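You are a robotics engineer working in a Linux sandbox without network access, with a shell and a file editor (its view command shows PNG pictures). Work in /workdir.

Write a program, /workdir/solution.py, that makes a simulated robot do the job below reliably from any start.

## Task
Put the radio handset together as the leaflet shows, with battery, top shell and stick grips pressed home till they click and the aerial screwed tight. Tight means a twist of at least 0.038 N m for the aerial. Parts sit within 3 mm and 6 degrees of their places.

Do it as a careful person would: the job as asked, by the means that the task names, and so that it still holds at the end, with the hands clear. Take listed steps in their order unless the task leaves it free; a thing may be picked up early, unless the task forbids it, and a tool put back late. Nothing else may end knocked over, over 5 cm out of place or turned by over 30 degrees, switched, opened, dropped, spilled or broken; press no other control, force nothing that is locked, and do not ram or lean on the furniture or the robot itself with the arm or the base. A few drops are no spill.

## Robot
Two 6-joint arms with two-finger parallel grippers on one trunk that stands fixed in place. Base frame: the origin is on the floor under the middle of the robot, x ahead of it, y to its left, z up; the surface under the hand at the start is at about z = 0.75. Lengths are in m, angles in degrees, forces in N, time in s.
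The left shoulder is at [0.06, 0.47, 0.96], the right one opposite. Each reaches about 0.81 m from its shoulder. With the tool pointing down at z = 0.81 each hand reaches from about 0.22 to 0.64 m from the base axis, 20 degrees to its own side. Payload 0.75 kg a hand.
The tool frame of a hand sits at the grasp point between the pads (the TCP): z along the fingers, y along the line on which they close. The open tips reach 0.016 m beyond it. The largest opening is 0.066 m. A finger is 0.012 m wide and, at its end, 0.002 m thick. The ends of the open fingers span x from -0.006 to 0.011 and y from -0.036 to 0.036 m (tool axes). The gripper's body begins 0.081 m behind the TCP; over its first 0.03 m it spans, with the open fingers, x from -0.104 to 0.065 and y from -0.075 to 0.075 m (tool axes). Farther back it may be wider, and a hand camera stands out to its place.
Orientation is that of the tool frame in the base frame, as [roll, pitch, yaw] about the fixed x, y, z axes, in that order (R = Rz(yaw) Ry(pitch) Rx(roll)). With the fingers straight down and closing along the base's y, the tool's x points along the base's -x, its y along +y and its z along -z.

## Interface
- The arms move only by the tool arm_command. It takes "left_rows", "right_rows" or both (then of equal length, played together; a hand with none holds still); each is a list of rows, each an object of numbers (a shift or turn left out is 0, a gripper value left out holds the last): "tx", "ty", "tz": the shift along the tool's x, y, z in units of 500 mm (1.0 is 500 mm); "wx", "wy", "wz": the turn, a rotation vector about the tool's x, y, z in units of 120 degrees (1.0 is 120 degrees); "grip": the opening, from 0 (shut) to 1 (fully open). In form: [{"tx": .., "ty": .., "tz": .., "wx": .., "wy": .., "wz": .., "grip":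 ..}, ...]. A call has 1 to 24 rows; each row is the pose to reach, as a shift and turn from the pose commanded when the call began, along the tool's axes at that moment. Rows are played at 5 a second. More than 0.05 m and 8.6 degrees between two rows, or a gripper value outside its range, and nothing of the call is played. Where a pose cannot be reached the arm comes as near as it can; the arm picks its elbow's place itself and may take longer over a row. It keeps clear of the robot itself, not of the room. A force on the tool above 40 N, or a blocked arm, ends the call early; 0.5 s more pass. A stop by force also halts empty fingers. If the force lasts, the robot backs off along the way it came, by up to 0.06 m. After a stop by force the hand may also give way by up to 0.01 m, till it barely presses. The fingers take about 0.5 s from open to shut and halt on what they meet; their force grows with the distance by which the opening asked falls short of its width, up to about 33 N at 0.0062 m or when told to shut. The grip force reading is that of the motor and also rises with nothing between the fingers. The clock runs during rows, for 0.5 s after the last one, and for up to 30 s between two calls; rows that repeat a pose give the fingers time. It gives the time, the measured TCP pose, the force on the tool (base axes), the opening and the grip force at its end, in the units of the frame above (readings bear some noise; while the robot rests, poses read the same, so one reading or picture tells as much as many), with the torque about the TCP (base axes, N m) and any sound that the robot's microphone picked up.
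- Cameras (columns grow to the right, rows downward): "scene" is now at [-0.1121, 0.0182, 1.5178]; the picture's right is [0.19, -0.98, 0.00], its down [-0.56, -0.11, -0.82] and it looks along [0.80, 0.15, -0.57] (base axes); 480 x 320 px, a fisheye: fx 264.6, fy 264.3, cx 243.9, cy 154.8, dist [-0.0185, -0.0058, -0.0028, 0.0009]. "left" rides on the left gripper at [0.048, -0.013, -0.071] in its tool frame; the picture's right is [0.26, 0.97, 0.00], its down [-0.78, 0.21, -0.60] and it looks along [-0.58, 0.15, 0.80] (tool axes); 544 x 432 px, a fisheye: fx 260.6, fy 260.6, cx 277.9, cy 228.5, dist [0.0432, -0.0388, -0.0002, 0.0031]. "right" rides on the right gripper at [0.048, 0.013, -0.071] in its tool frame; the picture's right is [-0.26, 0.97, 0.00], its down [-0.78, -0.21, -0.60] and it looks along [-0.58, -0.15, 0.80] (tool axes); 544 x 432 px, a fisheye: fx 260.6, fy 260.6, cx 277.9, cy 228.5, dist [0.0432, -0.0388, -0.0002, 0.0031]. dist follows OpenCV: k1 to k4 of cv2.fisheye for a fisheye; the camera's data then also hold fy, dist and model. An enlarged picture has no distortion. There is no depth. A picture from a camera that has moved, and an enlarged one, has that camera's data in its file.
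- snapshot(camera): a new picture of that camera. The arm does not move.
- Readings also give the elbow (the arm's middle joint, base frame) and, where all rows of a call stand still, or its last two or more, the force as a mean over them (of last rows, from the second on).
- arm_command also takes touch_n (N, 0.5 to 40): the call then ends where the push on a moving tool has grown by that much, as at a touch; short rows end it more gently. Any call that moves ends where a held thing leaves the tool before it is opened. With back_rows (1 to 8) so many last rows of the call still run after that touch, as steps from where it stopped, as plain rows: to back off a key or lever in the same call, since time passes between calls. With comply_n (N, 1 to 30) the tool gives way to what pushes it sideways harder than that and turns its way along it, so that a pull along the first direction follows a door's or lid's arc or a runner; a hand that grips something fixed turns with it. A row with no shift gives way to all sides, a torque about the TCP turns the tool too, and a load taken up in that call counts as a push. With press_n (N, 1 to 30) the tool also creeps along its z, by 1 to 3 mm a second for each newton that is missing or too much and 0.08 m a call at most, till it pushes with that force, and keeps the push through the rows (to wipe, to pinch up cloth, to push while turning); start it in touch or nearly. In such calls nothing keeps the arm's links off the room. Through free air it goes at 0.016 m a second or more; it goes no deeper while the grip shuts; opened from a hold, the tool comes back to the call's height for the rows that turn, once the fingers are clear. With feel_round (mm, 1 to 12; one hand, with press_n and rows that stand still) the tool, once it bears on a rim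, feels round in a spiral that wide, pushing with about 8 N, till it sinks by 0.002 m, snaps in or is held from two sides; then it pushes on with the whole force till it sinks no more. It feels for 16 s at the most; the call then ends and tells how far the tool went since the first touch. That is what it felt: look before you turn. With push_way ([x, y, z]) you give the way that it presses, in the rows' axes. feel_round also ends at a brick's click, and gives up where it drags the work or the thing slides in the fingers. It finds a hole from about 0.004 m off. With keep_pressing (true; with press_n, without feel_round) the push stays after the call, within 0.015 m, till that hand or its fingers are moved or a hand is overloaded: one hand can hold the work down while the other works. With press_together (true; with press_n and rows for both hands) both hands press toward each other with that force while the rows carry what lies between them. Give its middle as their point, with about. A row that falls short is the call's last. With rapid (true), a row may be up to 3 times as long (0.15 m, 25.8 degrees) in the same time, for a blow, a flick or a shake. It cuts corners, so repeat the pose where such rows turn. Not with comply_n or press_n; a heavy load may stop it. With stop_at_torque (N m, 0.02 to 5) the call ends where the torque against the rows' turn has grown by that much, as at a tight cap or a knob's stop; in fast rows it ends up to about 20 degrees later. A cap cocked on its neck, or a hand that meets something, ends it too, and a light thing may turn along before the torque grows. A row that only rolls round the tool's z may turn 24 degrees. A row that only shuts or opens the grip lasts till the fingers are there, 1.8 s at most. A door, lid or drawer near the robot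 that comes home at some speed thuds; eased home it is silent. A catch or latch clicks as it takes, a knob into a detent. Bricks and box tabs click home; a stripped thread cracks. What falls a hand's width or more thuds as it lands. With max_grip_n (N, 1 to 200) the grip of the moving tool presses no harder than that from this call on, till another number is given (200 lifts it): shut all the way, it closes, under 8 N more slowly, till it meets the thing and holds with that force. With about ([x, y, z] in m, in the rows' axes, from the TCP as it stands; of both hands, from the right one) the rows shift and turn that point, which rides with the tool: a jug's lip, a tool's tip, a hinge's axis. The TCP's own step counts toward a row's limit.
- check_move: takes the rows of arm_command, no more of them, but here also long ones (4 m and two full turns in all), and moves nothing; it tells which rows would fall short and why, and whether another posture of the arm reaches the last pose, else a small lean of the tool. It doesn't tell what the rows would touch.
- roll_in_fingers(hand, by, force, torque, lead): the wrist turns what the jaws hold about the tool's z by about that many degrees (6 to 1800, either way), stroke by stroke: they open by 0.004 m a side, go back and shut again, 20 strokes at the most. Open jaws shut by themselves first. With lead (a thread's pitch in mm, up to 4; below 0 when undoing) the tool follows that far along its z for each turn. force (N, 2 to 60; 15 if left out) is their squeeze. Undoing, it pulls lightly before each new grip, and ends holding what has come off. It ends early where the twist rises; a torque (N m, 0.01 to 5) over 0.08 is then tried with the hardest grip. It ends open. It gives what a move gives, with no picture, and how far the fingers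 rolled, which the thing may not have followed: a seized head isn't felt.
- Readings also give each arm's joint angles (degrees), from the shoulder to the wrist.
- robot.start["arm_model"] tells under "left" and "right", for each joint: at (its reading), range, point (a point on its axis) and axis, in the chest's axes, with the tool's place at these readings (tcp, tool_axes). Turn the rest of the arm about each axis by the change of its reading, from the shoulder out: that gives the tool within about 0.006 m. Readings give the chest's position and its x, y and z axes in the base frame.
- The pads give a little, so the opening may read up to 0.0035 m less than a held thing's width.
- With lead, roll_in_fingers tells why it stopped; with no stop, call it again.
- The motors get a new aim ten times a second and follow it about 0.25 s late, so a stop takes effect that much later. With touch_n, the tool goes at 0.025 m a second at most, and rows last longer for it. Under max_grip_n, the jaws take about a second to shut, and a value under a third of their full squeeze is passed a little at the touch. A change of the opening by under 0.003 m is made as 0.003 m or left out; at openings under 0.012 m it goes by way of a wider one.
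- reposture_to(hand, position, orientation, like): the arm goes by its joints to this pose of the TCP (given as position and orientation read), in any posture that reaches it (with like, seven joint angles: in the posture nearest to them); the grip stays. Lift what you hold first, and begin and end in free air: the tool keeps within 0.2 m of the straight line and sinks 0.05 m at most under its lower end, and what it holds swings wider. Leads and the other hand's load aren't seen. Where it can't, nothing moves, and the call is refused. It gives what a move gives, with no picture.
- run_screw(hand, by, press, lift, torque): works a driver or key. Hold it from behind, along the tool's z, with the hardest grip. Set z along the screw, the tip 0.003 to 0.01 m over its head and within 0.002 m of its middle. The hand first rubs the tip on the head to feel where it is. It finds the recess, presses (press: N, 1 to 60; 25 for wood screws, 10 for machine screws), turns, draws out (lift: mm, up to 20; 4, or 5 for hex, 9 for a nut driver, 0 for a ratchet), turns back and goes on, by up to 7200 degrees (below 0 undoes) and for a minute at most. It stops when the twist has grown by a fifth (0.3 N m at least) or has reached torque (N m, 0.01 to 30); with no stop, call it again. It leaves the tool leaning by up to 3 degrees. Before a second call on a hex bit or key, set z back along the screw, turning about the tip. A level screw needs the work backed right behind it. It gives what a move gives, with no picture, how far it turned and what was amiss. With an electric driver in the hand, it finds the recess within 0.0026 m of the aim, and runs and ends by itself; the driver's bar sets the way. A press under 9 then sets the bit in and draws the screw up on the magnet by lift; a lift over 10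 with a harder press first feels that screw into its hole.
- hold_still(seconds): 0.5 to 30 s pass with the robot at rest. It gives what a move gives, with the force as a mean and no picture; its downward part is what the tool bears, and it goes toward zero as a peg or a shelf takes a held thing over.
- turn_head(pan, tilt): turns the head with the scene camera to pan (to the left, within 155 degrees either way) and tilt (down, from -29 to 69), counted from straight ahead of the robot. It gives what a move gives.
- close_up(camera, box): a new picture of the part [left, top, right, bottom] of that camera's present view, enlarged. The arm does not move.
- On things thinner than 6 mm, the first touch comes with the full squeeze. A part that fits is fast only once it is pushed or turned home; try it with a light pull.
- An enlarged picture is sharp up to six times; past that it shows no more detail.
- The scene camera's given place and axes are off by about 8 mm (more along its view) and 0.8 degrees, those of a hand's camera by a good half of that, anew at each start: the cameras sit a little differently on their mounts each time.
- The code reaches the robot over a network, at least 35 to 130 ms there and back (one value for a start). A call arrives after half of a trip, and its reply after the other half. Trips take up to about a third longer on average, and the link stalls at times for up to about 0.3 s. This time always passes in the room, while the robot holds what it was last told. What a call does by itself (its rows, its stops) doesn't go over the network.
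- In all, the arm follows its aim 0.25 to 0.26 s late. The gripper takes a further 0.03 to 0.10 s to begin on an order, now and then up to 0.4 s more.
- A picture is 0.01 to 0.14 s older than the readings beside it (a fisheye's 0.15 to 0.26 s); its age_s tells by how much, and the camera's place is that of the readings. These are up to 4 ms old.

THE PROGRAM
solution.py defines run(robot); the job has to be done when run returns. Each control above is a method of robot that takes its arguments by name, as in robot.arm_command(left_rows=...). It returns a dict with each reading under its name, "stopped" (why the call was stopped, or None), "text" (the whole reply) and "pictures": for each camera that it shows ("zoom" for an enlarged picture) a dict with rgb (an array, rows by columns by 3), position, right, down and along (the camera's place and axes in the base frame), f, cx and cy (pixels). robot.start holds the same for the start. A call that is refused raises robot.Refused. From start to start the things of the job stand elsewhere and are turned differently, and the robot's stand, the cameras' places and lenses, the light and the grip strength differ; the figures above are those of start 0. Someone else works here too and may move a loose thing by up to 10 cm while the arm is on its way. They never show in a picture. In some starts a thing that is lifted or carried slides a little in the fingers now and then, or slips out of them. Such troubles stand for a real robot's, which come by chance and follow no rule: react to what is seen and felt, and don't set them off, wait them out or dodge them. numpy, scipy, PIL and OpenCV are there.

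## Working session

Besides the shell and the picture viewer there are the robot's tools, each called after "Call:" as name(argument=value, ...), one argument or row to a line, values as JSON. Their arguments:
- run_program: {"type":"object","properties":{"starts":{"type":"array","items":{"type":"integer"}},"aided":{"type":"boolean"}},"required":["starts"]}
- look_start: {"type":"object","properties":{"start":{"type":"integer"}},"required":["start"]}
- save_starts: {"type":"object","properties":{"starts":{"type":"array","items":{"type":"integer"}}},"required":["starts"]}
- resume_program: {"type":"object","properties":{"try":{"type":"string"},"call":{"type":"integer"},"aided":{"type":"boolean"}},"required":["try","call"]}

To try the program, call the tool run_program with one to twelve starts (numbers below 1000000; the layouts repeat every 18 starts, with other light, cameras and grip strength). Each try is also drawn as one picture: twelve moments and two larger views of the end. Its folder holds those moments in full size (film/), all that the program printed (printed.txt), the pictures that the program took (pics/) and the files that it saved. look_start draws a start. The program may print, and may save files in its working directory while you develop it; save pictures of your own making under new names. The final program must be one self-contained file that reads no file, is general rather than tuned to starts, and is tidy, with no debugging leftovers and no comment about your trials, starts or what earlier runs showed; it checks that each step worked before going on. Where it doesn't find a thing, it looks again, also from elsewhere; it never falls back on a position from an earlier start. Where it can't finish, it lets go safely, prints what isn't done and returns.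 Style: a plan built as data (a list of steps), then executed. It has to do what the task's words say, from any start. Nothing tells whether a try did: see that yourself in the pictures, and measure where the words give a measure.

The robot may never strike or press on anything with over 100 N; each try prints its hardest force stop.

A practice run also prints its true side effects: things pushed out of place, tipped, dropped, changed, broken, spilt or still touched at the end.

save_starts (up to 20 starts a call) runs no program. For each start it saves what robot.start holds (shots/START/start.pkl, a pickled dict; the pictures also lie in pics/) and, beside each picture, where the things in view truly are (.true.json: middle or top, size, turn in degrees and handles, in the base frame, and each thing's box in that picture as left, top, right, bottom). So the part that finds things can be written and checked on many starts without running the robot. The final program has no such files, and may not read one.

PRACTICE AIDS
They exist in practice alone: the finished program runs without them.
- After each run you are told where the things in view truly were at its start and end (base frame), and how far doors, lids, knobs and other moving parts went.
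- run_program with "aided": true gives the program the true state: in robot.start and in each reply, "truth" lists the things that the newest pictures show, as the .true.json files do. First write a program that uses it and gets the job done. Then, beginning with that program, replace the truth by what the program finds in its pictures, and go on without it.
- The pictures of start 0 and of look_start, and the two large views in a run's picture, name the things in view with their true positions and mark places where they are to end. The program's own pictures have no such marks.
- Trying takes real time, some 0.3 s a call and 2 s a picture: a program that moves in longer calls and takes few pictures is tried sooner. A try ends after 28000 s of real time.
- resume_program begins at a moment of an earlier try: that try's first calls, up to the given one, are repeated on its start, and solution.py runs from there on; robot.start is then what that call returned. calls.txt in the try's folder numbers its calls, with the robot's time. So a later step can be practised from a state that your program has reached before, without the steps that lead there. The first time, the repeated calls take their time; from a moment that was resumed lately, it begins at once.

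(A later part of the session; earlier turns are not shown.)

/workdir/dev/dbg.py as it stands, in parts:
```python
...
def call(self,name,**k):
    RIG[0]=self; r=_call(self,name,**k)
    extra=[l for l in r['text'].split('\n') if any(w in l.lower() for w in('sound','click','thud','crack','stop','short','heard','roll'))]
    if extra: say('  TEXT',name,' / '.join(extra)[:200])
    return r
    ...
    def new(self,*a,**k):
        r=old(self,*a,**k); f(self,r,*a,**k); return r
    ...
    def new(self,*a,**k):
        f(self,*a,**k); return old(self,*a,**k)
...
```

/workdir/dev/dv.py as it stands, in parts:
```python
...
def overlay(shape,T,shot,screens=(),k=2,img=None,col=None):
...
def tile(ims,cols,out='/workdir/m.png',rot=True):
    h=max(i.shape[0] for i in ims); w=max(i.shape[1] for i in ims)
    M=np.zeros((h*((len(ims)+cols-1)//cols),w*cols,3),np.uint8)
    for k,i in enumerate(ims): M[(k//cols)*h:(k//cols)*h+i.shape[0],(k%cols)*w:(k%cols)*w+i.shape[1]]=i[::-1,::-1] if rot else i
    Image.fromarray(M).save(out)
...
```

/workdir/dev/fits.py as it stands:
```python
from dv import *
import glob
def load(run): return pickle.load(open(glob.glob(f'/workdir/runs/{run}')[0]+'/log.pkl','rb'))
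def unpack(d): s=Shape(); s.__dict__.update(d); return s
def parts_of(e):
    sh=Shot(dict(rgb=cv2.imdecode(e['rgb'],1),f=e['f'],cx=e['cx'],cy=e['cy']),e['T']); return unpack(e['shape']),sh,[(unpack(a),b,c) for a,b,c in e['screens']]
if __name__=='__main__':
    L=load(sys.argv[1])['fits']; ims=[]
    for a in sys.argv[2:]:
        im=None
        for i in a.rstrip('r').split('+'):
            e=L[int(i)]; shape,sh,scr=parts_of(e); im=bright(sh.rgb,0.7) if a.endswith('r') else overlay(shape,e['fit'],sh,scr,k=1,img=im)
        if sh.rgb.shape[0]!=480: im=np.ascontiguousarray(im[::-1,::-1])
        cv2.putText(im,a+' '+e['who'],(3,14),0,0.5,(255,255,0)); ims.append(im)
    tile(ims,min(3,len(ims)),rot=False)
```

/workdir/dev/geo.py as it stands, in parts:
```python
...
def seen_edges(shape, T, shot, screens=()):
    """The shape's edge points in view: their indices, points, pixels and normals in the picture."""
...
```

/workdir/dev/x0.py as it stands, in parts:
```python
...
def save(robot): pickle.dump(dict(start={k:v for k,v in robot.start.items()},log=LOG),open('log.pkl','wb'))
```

```bash
cd /workdir/dev; ./l 028
```

```text
## /workdir/runs/028_start0
   9.9 ===== click battery
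   9.9  >> calibrate left
  60.4  MOVE left True 0.1 lean 0 0
 123.0   CHECK 0.8 1.7 1.7 handset 0.63
 123.0   TRUTH [('block ', [0.365, 0.149, 0.776], -90.0, 0), ('top sh', [0.279, 0.073, 0.771], -97.0, 0), ('lower ', [0.365, 0.1, 0.781], -90.0, 0)]
 123.0 ===== lay circuit board
 132.6  MOVE left True 0.1 lean 0 0
 177.6   CHECK 0.3 -0.0 0.2 handset 0.63
 177.6   TRUTH [('circui', [0.365, 0.079, 0.789], -90.0, 0), ('top sh', [0.279, 0.073, 0.771], -97.0, 0), ('lower ', [0.365, 0.1, 0.781], -90.0, 0), (
 177.6 ===== lay lamp button
 185.3  MOVE left True 0.1 lean 5 5
 227.2   CHECK 0.4 0.2 0.1 handset 0.57
 227.2   TRUTH [('lamp b', [0.364, 0.08, 0.788], -40.0, 0), ('top sh', [0.279, 0.073, 0.771], -97.0, 0), ('lower ', [0.365, 0.1, 0.781], -90.0, 0)]
 227.2 ===== click top shell
 233.8  MOVE left True 0.1 lean 0 0
 256.4   FAILURE the hand's camera does not find the handset @ find_handset watch new
 258.3  >> put_aside left
 258.3  >> set_down left
 277.5  MOVE left True 0.0 lean 0 0
 298.3   FAILURE the hand's camera does not find the handset @ find_handset watch new
 300.1  >> put_aside left
 300.1  >> set_down left
 318.8  MOVE left True 0.0 lean 0 0
 375.4   CHECK 0.4 0.0 0.7 handset 0.70
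 375.4   TRUTH [('top sh', [0.365, 0.1, 0.785], -90.0, 0), ('lower ', [0.365, 0.1, 0.781], -90.0, 0)]
 375.4 ===== click first stick grip
 383.9  MOVE left True 0.1 lean 5 5
 438.1   CHECK 0.0 1.6 0.4 handset 0.80
 438.1   TRUTH [('top sh', [0.365, 0.1, 0.785], -90.0, 0), ('stick ', [0.365, -0.207, 0.759], -38.0, 0), ('stick ', [0.365, 0.102, 0.805], 59.0, 0), (
 438.1 ===== click second stick grip
 445.9  >> calibrate right
 484.3  MOVE right True 0.7 lean 15 15
 558.1   CHECK 0.1 0.5 0.2 handset 0.80
 558.1   TRUTH [('top sh', [0.365, 0.1, 0.785], -90.0, 0), ('stick ', [0.365, 0.055, 0.805], -147.0, 0), ('stick ', [0.365, 0.101, 0.805], 59.0, 0), (
 558.1 ===== lay aerial
 568.0  MOVE right True 0.3 lean 10 10
 633.7   CHECK 0.2 -1.5 0.1 handset 0.71
 633.7   TRUTH [('top sh', [0.365, 0.1, 0.785], -90.0, 0), ('aerial', [0.365, 0.031, 0.853], -135.0, 0), ('lower ', [0.365, 0.1, 0.781], -90.0, 0)]
 633.7 ===== screw aerial
 641.3   TRUTH [('aerial', [0.365, 0.031, 0.853], -135.0, 0)]
 641.3  >> screw left
 680.7   TEXT arm_command left hand out of reach, approached as far as the arm can: row 11 (row 11: joint 6 at its end (1 is at the shoulder); short b
 705.9   TEXT arm_command left hand out of reach, approached as far as the arm can: row 11 (row 11: joint 6 at its end (1 is at the shoulder); short b
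 705.9   TRUTH [('aerial', [0.365, 0.031, 0.853], -133.0, 0)]
 705.9   TRUTH [('aerial', [0.365, 0.031, 0.853], -133.0, 0)]
 705.9  >> screw left
 707.0   TEXT arm_command left hand out of reach, approached as far as the arm can: row 1 (row 1: joint 6 at its end (1 is at the shoulder); short by 
 721.5   FAILURE the aerial is not on its stud @ centre_on screw new
 724.8   TEXT arm_command left hand out of reach, approached as far as the arm can: row 7 (row 7: joint 6 at its end (1 is at the shoulder); short by 
 725.7   TEXT arm_command left hand out of reach, approached as far as the arm can: row 1 (row 1: joint 6 at its end (1 is at the shoulder); short by 
 732.8   TEXT arm_command left hand out of reach, approached as far as the arm can: row 5 (row 5: the arm is stretched; short by 0.04 m and 7.0 degree
 740.8   TEXT arm_command left hand out of reach, approached as far as the arm can: row 3 (row 3: joint 6 at its end (1 is at the shoulder); short by 
 745.2   TEXT arm_command left hand out of reach, approached as far as the arm can: row 19 (row 19: joint 6 at its end (1 is at the shoulder); short b
 747.5   TRUTH [('aerial', [0.365, 0.031, 0.853], -140.0, 0)]
 747.5  >> screw left
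 748.7   TEXT arm_command left hand out of reach, approached as far as the arm can: row 1 (row 1: joint 6 at its end (1 is at the shoulder); short by 
 759.5   TEXT arm_command left hand out of reach, approached as far as the arm can: row 3 (row 3: the arm would meet the robot's body; short by 0.04 m
 763.5   TEXT arm_command left hand out of reach, approached as far as the arm can: row 2 (row 2: the arm would meet the robot's body; short by 0.013 
 769.2   TEXT arm_command left hand out of reach, approached as far as the arm can: row 2 (row 2: the arm would meet the robot's body; short by 0.023 
 779.7   TEXT arm_command left hand out of reach, approached as far as the arm can: row 13 (row 13: the arm would meet the robot's body; short by 0.00
 799.3   TEXT arm_command left hand out of reach, approached as far as the arm can: row 4 (row 4: the arm would meet the robot's body; short by 0.009 
 800.1   TEXT arm_command left hand out of reach, approached as far as the arm can: row 1 (row 1: the arm would meet the robot's body; short by 0.001 
 822.0   FAILURE the fingers do not get hold of the aerial @ screw new new
 823.2   TEXT arm_command left hand out of reach, approached as far as the arm can: row 3 (row 3: joint 4 at its end (1 is at the shoulder); short by 
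 824.1   TEXT arm_command left hand out of reach, approached as far as the arm can: row 1 (row 1: joint 4 at its end (1 is at the shoulder); short by 
 831.0   TEXT arm_command left hand out of reach, approached as far as the arm can: row 7 (row 7: joint 4 at its end (1 is at the shoulder); short by 
 834.9   TEXT arm_command left hand out of reach, approached as far as the arm can: row 17 (row 17: the arm would meet the robot's body; short by 0.01
 837.8   TEXT arm_command left hand out of reach, approached as far as the arm can: row 5 (row 5: the arm would meet the robot's body; short by 0.025 
 839.8   TEXT arm_command left hand out of reach, approached as far as the arm can: row 7 (row 7: the arm would meet the robot's body; short by 0.014 
 840.7   TRUTH [('aerial', [0.365, 0.031, 0.853], -140.0, 0)]
 840.7  >> screw left
 842.9   TEXT arm_command left hand out of reach, approached as far as the arm can: row 5 (row 5: the arm would meet the robot's body; short by 0.014 
 842.9   FAILURE the arm was stopped on its way @ travel centre_on screw
 843.8   TEXT arm_command stops so far: 1, the hardest at 40 N
 849.6   TEXT arm_command stops so far: 1, the hardest at 40 N
 853.8   TEXT arm_command stops so far: 1, the hardest at 40 N
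 854.8   TEXT arm_command stops so far: 1, the hardest at 40 N
 854.8   TRUTH [('aerial', [0.365, 0.031, 0.853], -140.0, 0)]
 854.8  >> screw left
 859.7   TEXT arm_command stops so far: 1, the hardest at 40 N
 864.4   TEXT arm_command stops so far: 1, the hardest at 40 N
 866.5   TEXT arm_command stops so far: 1, the hardest at 40 N
 868.3   TEXT arm_command stops so far: 1, the hardest at 40 N
 870.1   TEXT arm_command stops so far: 1, the hardest at 40 N
 872.9   TEXT arm_command stops so far: 1, the hardest at 40 N
 874.0   TEXT arm_command stops so far: 1, the hardest at 40 N
 875.2   TEXT arm_command stops so far: 1, the hardest at 40 N
 877.0   TEXT arm_command stops so far: 1, the hardest at 40 N
 877.8   TEXT arm_command stops so far: 1, the hardest at 40 N
 879.0   TEXT arm_command stops so far: 1, the hardest at 40 N
 880.1   TEXT arm_command stops so far: 1, the hardest at 40 N
 881.9   TEXT arm_command stops so far: 1, the hardest at 40 N
 882.7   TEXT arm_command stops so far: 1, the hardest at 40 N
 884.1   TEXT arm_command stops so far: 1, the hardest at 40 N
 885.2   TEXT arm_command stops so far: 1, the hardest at 40 N
 887.0   TEXT arm_command stops so far: 1, the hardest at 40 N
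 887.8   TEXT arm_command stops so far: 1, the hardest at 40 N
 889.0   TEXT arm_command stops so far: 1, the hardest at 40 N
 890.1   TEXT arm_command stops so far: 1, the hardest at 40 N
 891.9   TEXT arm_command stops so far: 1, the hardest at 40 N
 892.7   TEXT arm_command stops so far: 1, the hardest at 40 N
 893.9   TEXT arm_command stops so far: 1, the hardest at 40 N
 895.0   TEXT arm_command stops so far: 1, the hardest at 40 N
 896.8   TEXT arm_command stops so far: 1, the hardest at 40 N
 897.6   TEXT arm_command stops so far: 1, the hardest at 40 N
 898.8   TEXT arm_command stops so far: 1, the hardest at 40 N
 900.0   TEXT arm_command stops so far: 1, the hardest at 40 N
 901.7   TEXT arm_command stops so far: 1, the hardest at 40 N
 902.5   TEXT arm_command stops so far: 1, the hardest at 40 N
 903.7   TEXT arm_command stops so far: 1, the hardest at 40 N
 904.9   TEXT arm_command stops so far: 1, the hardest at 40 N
 906.6   TEXT arm_command stops so far: 1, the hardest at 40 N
 906.6   FAILURE the fingers do not get hold of the aerial @ screw new new
 907.6   TEXT arm_command stops so far: 1, the hardest at 40 N
 913.3   TEXT arm_command stops so far: 1, the hardest at 40 N
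 915.1   TEXT arm_command stops so far: 1, the hardest at 40 N
 916.1   TEXT arm_command stops so far: 1, the hardest at 40 N
 916.1   TRUTH [('aerial', [0.365, 0.036, 0.854], -140.0, 5)]
 916.1  >> screw left
 921.1   TEXT arm_command stops so far: 1, the hardest at 40 N
 921.1   FAILURE the aerial is not on its stud @ centre_on screw new
 924.1   TEXT arm_command stops so far: 1, the hardest at 40 N
 929.2   TEXT arm_command stops so far: 1, the hardest at 40 N
 930.2   TEXT arm_command stops so far: 1, the hardest at 40 N
 930.2   TRUTH [('aerial', [0.365, 0.036, 0.854], -140.0, 5)]
 930.2  >> screw left
 935.5   TEXT arm_command stops so far: 1, the hardest at 40 N
 939.4   TEXT arm_command stops so far: 1, the hardest at 40 N
 940.9   TEXT arm_command stops so far: 1, the hardest at 40 N
 943.7   TEXT arm_command stops so far: 1, the hardest at 40 N
 944.9   TEXT arm_command stops so far: 1, the hardest at 40 N
 949.9   TEXT arm_command stops so far: 1, the hardest at 40 N
 951.0   TEXT arm_command stops so far: 1, the hardest at 40 N
 956.1   TEXT arm_command stops so far: 1, the hardest at 40 N
 957.3   TEXT arm_command stops so far: 1, the hardest at 40 N
 958.5   TEXT arm_command stops so far: 1, the hardest at 40 N
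 960.3   TEXT arm_command stops so far: 1, the hardest at 40 N
 961.1   TEXT arm_command stops so far: 1, the hardest at 40 N
 962.3   TEXT arm_command stops so far: 1, the hardest at 40 N
 963.5   TEXT arm_command stops so far: 1, the hardest at 40 N
 965.2   TEXT arm_command stops so far: 1, the hardest at 40 N
 966.0   TEXT arm_command stops so far: 1, the hardest at 40 N
 967.2   TEXT arm_command stops so far: 1, the hardest at 40 N
 968.4   TEXT arm_command stops so far: 1, the hardest at 40 N
 970.2   TEXT arm_command stops so far: 1, the hardest at 40 N
 970.9   TEXT arm_command stops so far: 1, the hardest at 40 N
 972.1   TEXT arm_command stops so far: 1, the hardest at 40 N
 973.1   TEXT arm_command stops so far: 1, the hardest at 40 N
 974.9   TEXT arm_command stops so far: 1, the hardest at 40 N
 975.6   TEXT arm_command stops so far: 1, the hardest at 40 N
 976.9   TEXT arm_command stops so far: 1, the hardest at 40 N
 978.0   TEXT arm_command stops so far: 1, the hardest at 40 N
 979.8   TEXT arm_command stops so far: 1, the hardest at 40 N
 980.6   TEXT arm_command stops so far: 1, the hardest at 40 N
 981.8   TEXT arm_command stops so far: 1, the hardest at 40 N
 982.9   TEXT arm_command stops so far: 1, the hardest at 40 N
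 984.7   TEXT arm_command stops so far: 1, the hardest at 40 N
 984.7   FAILURE the fingers do not get hold of the aerial @ screw new new
 985.7   TEXT arm_command stops so far: 1, the hardest at 40 N
 991.2   TEXT arm_command stops so far: 1, the hardest at 40 N
 993.0   TEXT arm_command stops so far: 1, the hardest at 40 N
 993.9   TEXT arm_command stops so far: 1, the hardest at 40 N
 993.9   TRUTH [('aerial', [0.365, 0.031, 0.853], 45.0, 0)]
 993.9  >> screw left
 999.3   TEXT arm_command stops so far: 1, the hardest at 40 N
1003.2   TEXT arm_command stops so far: 1, the hardest at 40 N
1004.8   TEXT arm_command stops so far: 1, the hardest at 40 N
1006.4   TEXT arm_command stops so far: 1, the hardest at 40 N
1009.2   TEXT arm_command stops so far: 1, the hardest at 40 N
1010.4   TEXT arm_command stops so far: 1, the hardest at 40 N
1013.1   TEXT arm_command left hand out of reach, approached as far as the arm can: row 11 (row 11: joint 6 at its end (1 is at the shoulder); short b
1014.1   TEXT arm_command stops so far: 1, the hardest at 40 N
1019.1   TEXT arm_command stops so far: 1, the hardest at 40 N
1020.2   TEXT arm_command stops so far: 1, the hardest at 40 N
1025.2   TEXT arm_command stops so far: 1, the hardest at 40 N
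1026.4   TEXT arm_command stops so far: 1, the hardest at 40 N
1031.4   TEXT arm_command stops so far: 1, the hardest at 40 N
1032.5   TEXT arm_command stops so far: 1, the hardest at 40 N
1037.5   TEXT arm_command stops so far: 1, the hardest at 40 N
1038.7   TEXT arm_command stops so far: 1, the hardest at 40 N
1043.7   TEXT arm_command stops so far: 1, the hardest at 40 N
1044.8   TEXT arm_command stops so far: 1, the hardest at 40 N
1049.8   TEXT arm_command stops so far: 1, the hardest at 40 N
1050.8   TEXT arm_command stops so far: 1, the hardest at 40 N
1051.7   TEXT arm_command left hand out of reach, approached as far as the arm can: row 1 (row 1: joint 6 at its end (1 is at the shoulder); short by 
1052.5   TEXT arm_command left hand out of reach, approached as far as the arm can: row 1 (row 1: joint 6 at its end (1 is at the shoulder); short by 
1053.6   TEXT arm_command stops so far: 1, the hardest at 40 N
1053.6   TRUTH [('aerial', [0.366, 0.031, 0.853], -51.0, 0)]
1053.6   TRUTH [('aerial', [0.366, 0.031, 0.853], -51.0, 0)]
1053.6  >> screw left
1059.5   TEXT arm_command stops so far: 1, the hardest at 40 N
1062.0   TEXT arm_command stops so far: 1, the hardest at 40 N
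1065.8   TEXT arm_command stops so far: 1, the hardest at 40 N
1067.8   TEXT arm_command stops so far: 1, the hardest at 40 N
1069.8   TEXT arm_command stops so far: 1, the hardest at 40 N
1071.8   TEXT arm_command stops so far: 1, the hardest at 40 N
1074.6   TEXT arm_command stops so far: 1, the hardest at 40 N
1075.8   TEXT arm_command stops so far: 1, the hardest at 40 N
1077.0   TEXT arm_command stops so far: 1, the hardest at 40 N
1078.7   TEXT arm_command stops so far: 1, the hardest at 40 N
1079.5   TEXT arm_command stops so far: 1, the hardest at 40 N
1080.7   TEXT arm_command stops so far: 1, the hardest at 40 N
1081.8   TEXT arm_command stops so far: 1, the hardest at 40 N
1083.6   TEXT arm_command stops so far: 1, the hardest at 40 N
1084.4   TEXT arm_command stops so far: 1, the hardest at 40 N
1085.6   TEXT arm_command stops so far: 1, the hardest at 40 N
1086.8   TEXT arm_command stops so far: 1, the hardest at 40 N
1088.5   TEXT arm_command stops so far: 1, the hardest at 40 N
1089.3   TEXT arm_command stops so far: 1, the hardest at 40 N
1090.5   TEXT arm_command stops so far: 1, the hardest at 40 N
1091.7   TEXT arm_command stops so far: 1, the hardest at 40 N
1093.4   TEXT arm_command stops so far: 1, the hardest at 40 N
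1094.2   TEXT arm_command stops so far: 1, the hardest at 40 N
1095.4   TEXT arm_command stops so far: 1, the hardest at 40 N
1096.6   TEXT arm_command stops so far: 1, the hardest at 40 N
1098.4   TEXT arm_command stops so far: 1, the hardest at 40 N
1099.1   TEXT arm_command stops so far: 1, the hardest at 40 N
1100.3   TEXT arm_command stops so far: 1, the hardest at 40 N
1101.5   TEXT arm_command stops so far: 1, the hardest at 40 N
1103.2   TEXT arm_command stops so far: 1, the hardest at 40 N
1104.0   TEXT arm_command stops so far: 1, the hardest at 40 N
1105.2   TEXT arm_command stops so far: 1, the hardest at 40 N
1106.4   TEXT arm_command stops so far: 1, the hardest at 40 N
1108.2   TEXT arm_command stops so far: 1, the hardest at 40 N
1108.2   FAILURE the fingers do not get hold of the aerial @ screw new new
1109.1   TEXT arm_command stops so far: 1, the hardest at 40 N
1114.8   TEXT arm_command stops so far: 1, the hardest at 40 N
1117.1   TEXT arm_command stops so far: 1, the hardest at 40 N
1118.1   TEXT arm_command stops so far: 1, the hardest at 40 N
1118.1   TRUTH [('aerial', [0.366, 0.03, 0.853], -57.0, 0)]
1118.1  >> screw left
1123.3   TEXT arm_command stops so far: 1, the hardest at 40 N
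1126.8   TEXT arm_command stops so far: 1, the hardest at 40 N
1128.8   TEXT arm_command stops so far: 1, the hardest at 40 N
1130.9   TEXT arm_command stops so far: 1, the hardest at 40 N
1132.9   TEXT arm_command stops so far: 1, the hardest at 40 N
1135.7   TEXT arm_command stops so far: 1, the hardest at 40 N
1136.8   TEXT arm_command stops so far: 1, the hardest at 40 N
1141.8   TEXT arm_command stops so far: 1, the hardest at 40 N
1143.0   TEXT arm_command stops so far: 1, the hardest at 40 N
1148.0   TEXT arm_command stops so far: 1, the hardest at 40 N
1149.2   TEXT arm_command stops so far: 1, the hardest at 40 N
1152.2   TEXT arm_command left hand out of reach, approached as far as the arm can: row 11 (row 11: joint 6 at its end (1 is at the shoulder); short b
1153.4   TEXT arm_command stops so far: 1, the hardest at 40 N
1158.3   TEXT arm_command stops so far: 1, the hardest at 40 N
1159.5   TEXT arm_command stops so far: 1, the hardest at 40 N
1164.6   TEXT arm_command stops so far: 1, the hardest at 40 N
1165.6   TEXT arm_command stops so far: 1, the hardest at 40 N
1170.6   TEXT arm_command stops so far: 1, the hardest at 40 N
1171.8   TEXT arm_command stops so far: 1, the hardest at 40 N
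1176.7   TEXT arm_command stops so far: 1, the hardest at 40 N
1178.1   TEXT arm_command stops so far: 1, the hardest at 40 N
1178.9   TEXT arm_command left hand out of reach, approached as far as the arm can: row 1 (row 1: joint 6 at its end (1 is at the shoulder); short by 
1179.7   TEXT arm_command left hand out of reach, approached as far as the arm can: row 1 (row 1: joint 6 at its end (1 is at the shoulder); short by 
1180.9   TEXT arm_command stops so far: 1, the hardest at 40 N
1180.9   TRUTH [('aerial', [0.364, 0.031, 0.853], -151.0, 0)]
1180.9   TRUTH [('aerial', [0.364, 0.031, 0.853], -151.0, 0)]
1180.9  >> screw left
1186.7   TEXT arm_command stops so far: 1, the hardest at 40 N
1189.1   TEXT arm_command stops so far: 1, the hardest at 40 N
1192.8   TEXT arm_command stops so far: 1, the hardest at 40 N
1194.7   TEXT arm_command stops so far: 1, the hardest at 40 N
1196.7   TEXT arm_command stops so far: 1, the hardest at 40 N
1198.7   TEXT arm_command stops so far: 1, the hardest at 40 N
1201.5   TEXT arm_command stops so far: 1, the hardest at 40 N
1202.8   TEXT arm_command stops so far: 1, the hardest at 40 N
1203.8   TEXT arm_command stops so far: 1, the hardest at 40 N
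1205.6   TEXT arm_command stops so far: 1, the hardest at 40 N
1206.4   TEXT arm_command stops so far: 1, the hardest at 40 N
1207.6   TEXT arm_command stops so far: 1, the hardest at 40 N
1208.8   TEXT arm_command stops so far: 1, the hardest at 40 N
1210.6   TEXT arm_command stops so far: 1, the hardest at 40 N
1211.4   TEXT arm_command stops so far: 1, the hardest at 40 N
1212.5   TEXT arm_command stops so far: 1, the hardest at 40 N
1213.5   TEXT arm_command stops so far: 1, the hardest at 40 N
1215.3   TEXT arm_command stops so far: 1, the hardest at 40 N
1216.0   TEXT arm_command stops so far: 1, the hardest at 40 N
1217.2   TEXT arm_command stops so far: 1, the hardest at 40 N
1218.2   TEXT arm_command stops so far: 1, the hardest at 40 N
1220.1   TEXT arm_command stops so far: 1, the hardest at 40 N
1220.8   TEXT arm_command stops so far: 1, the hardest at 40 N
1222.0   TEXT arm_command stops so far: 1, the hardest at 40 N
1223.2   TEXT arm_command stops so far: 1, the hardest at 40 N
1225.1   TEXT arm_command stops so far: 1, the hardest at 40 N
1225.8   TEXT arm_command stops so far: 1, the hardest at 40 N
1227.0   TEXT arm_command stops so far: 1, the hardest at 40 N
1228.0   TEXT arm_command stops so far: 1, the hardest at 40 N
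1229.9   TEXT arm_command stops so far: 1, the hardest at 40 N
1230.7   TEXT arm_command stops so far: 1, the hardest at 40 N
1231.8   TEXT arm_command stops so far: 1, the hardest at 40 N
1233.0   TEXT arm_command stops so far: 1, the hardest at 40 N
1234.8   TEXT arm_command stops so far: 1, the hardest at 40 N
1234.8   FAILURE the fingers do not get hold of the aerial @ screw new new
1235.8   TEXT arm_command stops so far: 1, the hardest at 40 N
1241.4   TEXT arm_command stops so far: 1, the hardest at 40 N
1245.0   TEXT arm_command stops so far: 1, the hardest at 40 N
1246.0   TEXT arm_command stops so far: 1, the hardest at 40 N
1247.0   TEXT arm_command stops so far: 1, the hardest at 40 N
1247.9   TEXT arm_command stops so far: 1, the hardest at 40 N
## /workdir/runs/028_start1
   9.3 ===== click battery
   9.3  >> calibrate left
  57.4  MOVE left True 0.1 lean 0 0
 126.0   CHECK 0.8 0.8 1.1 handset 0.66
 126.0   TRUTH [('block ', [0.365, 0.049, 0.776], -90.0, 0), ('top sh', [0.407, -0.226, 0.771], -76.0, 0), ('lower ', [0.365, 0.0, 0.781], -90.0, 0)]
 126.0 ===== lay circuit board
 133.4  MOVE left True 0.3 lean 5 5
 181.0   CHECK 0.2 0.3 0.3 handset 0.72
 181.0   TRUTH [('circui', [0.365, -0.021, 0.789], -90.0, 0), ('top sh', [0.407, -0.226, 0.771], -76.0, 0), ('lower ', [0.365, 0.0, 0.781], -90.0, 0),
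 181.0 ===== lay lamp button
 190.8  MOVE left False 13.1 lean 14 13
 205.7   FAILURE the lamp button is not where it was @ sight pick new
 214.2  MOVE left False 13.1 lean 14 13
 228.4   FAILURE the lamp button is not where it was @ sight pick new
 237.0  MOVE left False 13.1 lean 14 13
 251.4   FAILURE the lamp button is not where it was @ sight pick new
 260.0  MOVE left False 13.1 lean 14 13
 274.4   FAILURE the lamp button is not where it was @ sight pick new
 283.0  MOVE left False 13.1 lean 14 13
 297.4   FAILURE the lamp button is not where it was @ sight pick new
 305.9  MOVE left False 13.1 lean 14 13
 320.3   FAILURE the lamp button is not where it was @ sight pick new
 328.9  MOVE left False 13.1 lean 14 13
 343.8   FAILURE the lamp button is not where it was @ sight pick new
 352.3  MOVE left False 13.1 lean 14 13
 369.7   FAILURE the lamp button is not where it was @ sight pick new
```

```bash
cd /workdir/dev; cat > l <<'E'
#!/bin/sh
for d in /workdir/runs/$1*; do echo "## $d"; grep -E "${3:-FAILURE|TEXT|>> [^c]|Error|File|REAL}" $d/log.txt | grep -v -E "heard: snap$|arm_command stops so far" | cut -c1-130 | head -${2:-14}; done
E
sed -i "s/if any(w in l.lower() for w in('sound','click','thud','crack','stop','short','heard','roll'))\]/if any(w in l.lower() for w in('sound','click','thud','crack','stop','short','heard','roll')) and 'stops so far' not in l]/; s/join(extra)\[:200\]/join(extra)[:500]/" dbg.py
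grep -v "      J" ../runs/028_start0/log.txt | awk '$1>240 && $1<340' | cut -c1-140 | head -24; grep -v "      J" ../runs/028_start1/log.txt | awk '$1>181 && $1<215' | cut -c1-140; python3 - <<'E'
from fits import *
L=load('028_start0')['fits']; print([(i,e['who'],round(e['share'],2)) for i,e in enumerate(L) if 255<e['time']<257])
E
```

```text
 241.0   fit 53 sight 0.97 [ 1.5 -0.8 -2.3 -0.  -0.2 -0.1]
 243.2   fit 54 sight 0.97 [ 0.7  0.3  0.   0.  -0.3  0.1]
 247.5     n [-0.4  1.1  1. ]
 249.1     n [-0.9  0.6 -0.4]
 250.8   grip 0.0 -> 53.4  33.4 N
 256.4   FAILURE the hand's camera does not find the handset @ find_handset watch new
 258.3  >> put_aside left
 258.3  >> set_down left
 266.2     lower 6.1 short 1.1
 277.5  find top shell (array([-91.9,   2.8,   0.9]), array([ 0. , -0. , -0.2]))
 277.5  MOVE left True 0.0 lean 0 0
 285.2   fit 59 sight 0.97 [ 2.6 -1.3 -2.5 -0.2 -0.3  0. ]
 287.5   fit 60 sight 0.97 [-0.3  0.9 -0.   0.1 -0.2 -0.1]
 291.5     n [0.3 0.1 0. ]
 292.6   grip 0.0 -> 53.4  32.8 N
 298.3   FAILURE the hand's camera does not find the handset @ find_handset watch new
 300.1  >> put_aside left
 300.1  >> set_down left
 307.7     lower 3.3 short 0.9
 318.8  find top shell (array([-95. ,   0.4,   0.5]), array([ 0. , -0. , -0.1]))
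 318.8  MOVE left True 0.0 lean 0 0
 326.9   fit 65 sight 0.97 [ 1.8 -0.  -2.1  0.  -0.3 -0. ]
 329.1   fit 66 sight 0.97 [ 0.  -0.7  0.2 -0.   0.   0.1]
 333.3     n [-0.3  0.1 -1.5]
 190.8  MOVE left False 13.1 lean 14 13
 203.1   fit 39 sight 0.48 [-1.4 -0.   0.5 -0.  -0.1 -0. ]
 205.7   fit 40 sight 0.33 [-0.6  0.5  1.2  0.  -0.1 -0. ]
 205.7   FAILURE the lamp button is not where it was @ sight pick new
 214.2  find lamp button (array([126.9,  82.5,  -5.7]), array([ 96.5,   0. , 102.7]))
 214.2  MOVE left False 13.1 lean 14 13
[(55, 'regard', np.float64(0.92)), (56, 'find_handset', 0.0), (57, 'find_handset', 0.0)]
```

```bash
cd /workdir/dev; python3 fits.py 028_start0 55+56 >/dev/null; cp ../m.png /tmp/a.png; python3 fits.py 028_start1 39 40; python3 - <<'E'
from PIL import Image
a=Image.open('/tmp/a.png'); b=Image.open('/workdir/m.png'); m=Image.new('RGB',(a.width+b.width,max(a.height,b.height))); m.paste(a,(0,0)); m.paste(b,(a.width,0)); m.save('/workdir/m.png')
E
grep "  J" ../runs/028_start0/log.txt | awk '$1>250 && $1<258' | cut -c1-130
```

```text
 253.1       J l plan [  0.8 -75.3 -22.    0.4  97.3   0.2] err [-0.7 -0.2  5.6 -0.1 -6.  -5.6] b [-2.4 -7.4 -0.6 -9.2 -1.7  1.4] 
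 256.4       J l plan [ 185.3   73.3 -151.2   -4.2   87.6   72.4] err [ 0.6  0.8 -7.4 -4.  12.8  3.6] b [-2.2 -6.   0.5 -7.8 -5.1 
```

View /workdir/m.png

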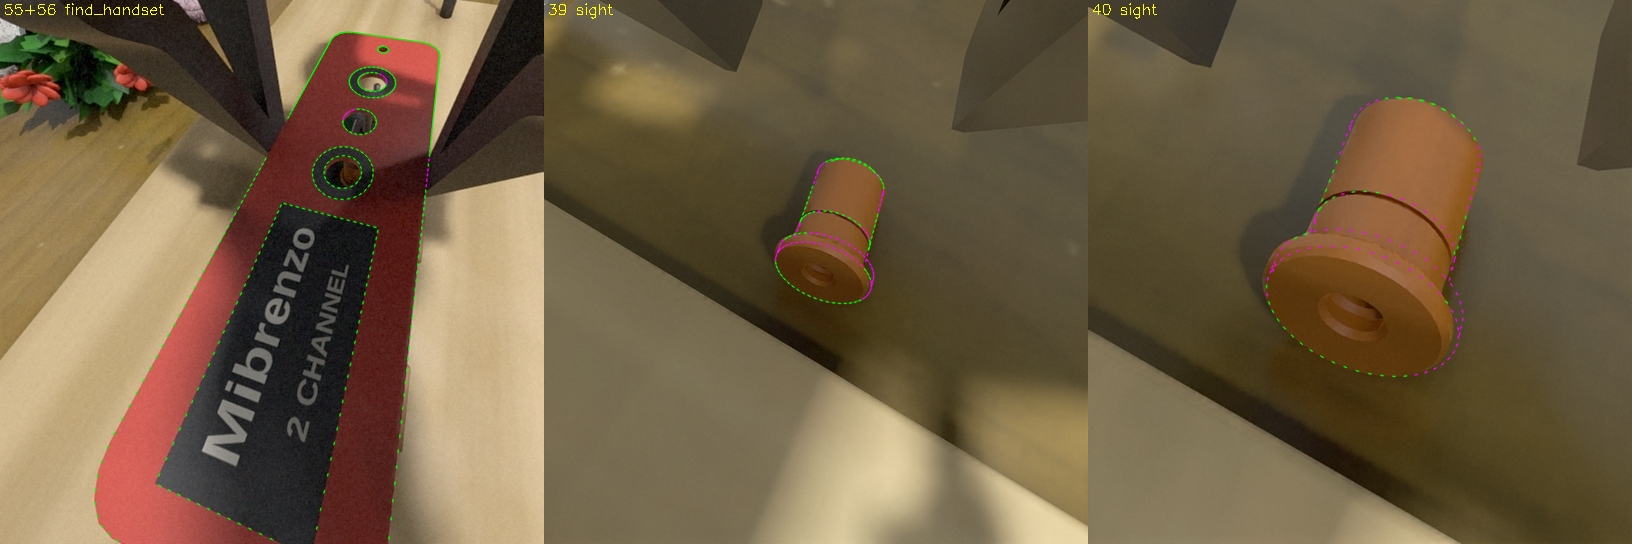

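```bash
cd /workdir/dev; grep -v "      J" ../runs/028_start0/log.txt | awk '$1>334 && $1<376' | cut -c1-140; python3 - <<'E'
from fits import *
L=load('028_start0')['fits']; ims=[]
for i,e in enumerate(L):
    if 335<e['time']<372 and e['who']=='find_handset' and len(ims)<3:
        shape,sh,scr=parts_of(e); ims.append(overlay(shape,e['fit'],sh,scr,k=1)); print(i,len(seen_edges(shape,e['fit'],sh,scr)[0]))
tile(ims,3)
E
```

```text
 335.0     n [-0.4  0.3 -1.3]
 336.6     n [-0.6  1.2  0.6]
 337.8   grip 0.0 -> 53.4  33.4 N
 343.6   watch 67 0.91 0.75 [-0.1  2.9 30.1  1.   0.9 -0.2] in hand [ 9.1  0.4 20.9]
 346.7   watch 69 0.92 0.79 [-2.  -0.8 14.6 -0.6  0.2 -0. ] in hand [ 9.1  0.3 20.9]
 350.1   watch 71 0.92 0.83 [ 0.4 -1.3 15.3 -0.6  0.1 -0.2] in hand [ 9.1  0.3 20.9]
 360.0     lower 10.2 short -1.3
 361.8     d [ 0.3 -0.1 -1.6]
 361.8   watch 73 0.86 0.73 [ 0.2 -0.6  2.   0.5  0.5 -0. ] in hand [ 9.1  0.3 20.8]
 364.6     push 12 True [ 0.4 -0.1 -0.6] F [ 1.  -0.7  6.8]
 365.8     push 16 True [ 0.3 -0.  -0.8] F [ 1.2 -1.1 11.6]
 366.9     push 20 True [ 0.3  0.  -0.9] F [-4.5  3.5 13.5]
 368.1     push 24 True [ 0.1  0.1 -1.1] F [-3.8  4.  20.1]
 369.3   TEXT arm_command heard: snap
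 369.3     push 28 True [ 0.2  0.3 -2.1] F [-1.2  2.1 20.6]
 370.2   watch 75 0.86 0.73 [ 0.  -0.3  0.3  0.1  0.9  0.1] in hand [ 9.   0.3 20.9]
 375.4   fit 78 check 0.93 [ 0.  -0.4  0.   0.1  0.7  0.1]
 375.4   CHECK 0.4 0.0 0.7 handset 0.70
 375.4   TRUTH [('top sh', [0.365, 0.1, 0.785], -90.0, 0), ('lower ', [0.365, 0.1, 0.781], -90.0, 0)]
 375.4 ===== click first stick grip
68 29
70 38
72 51
```

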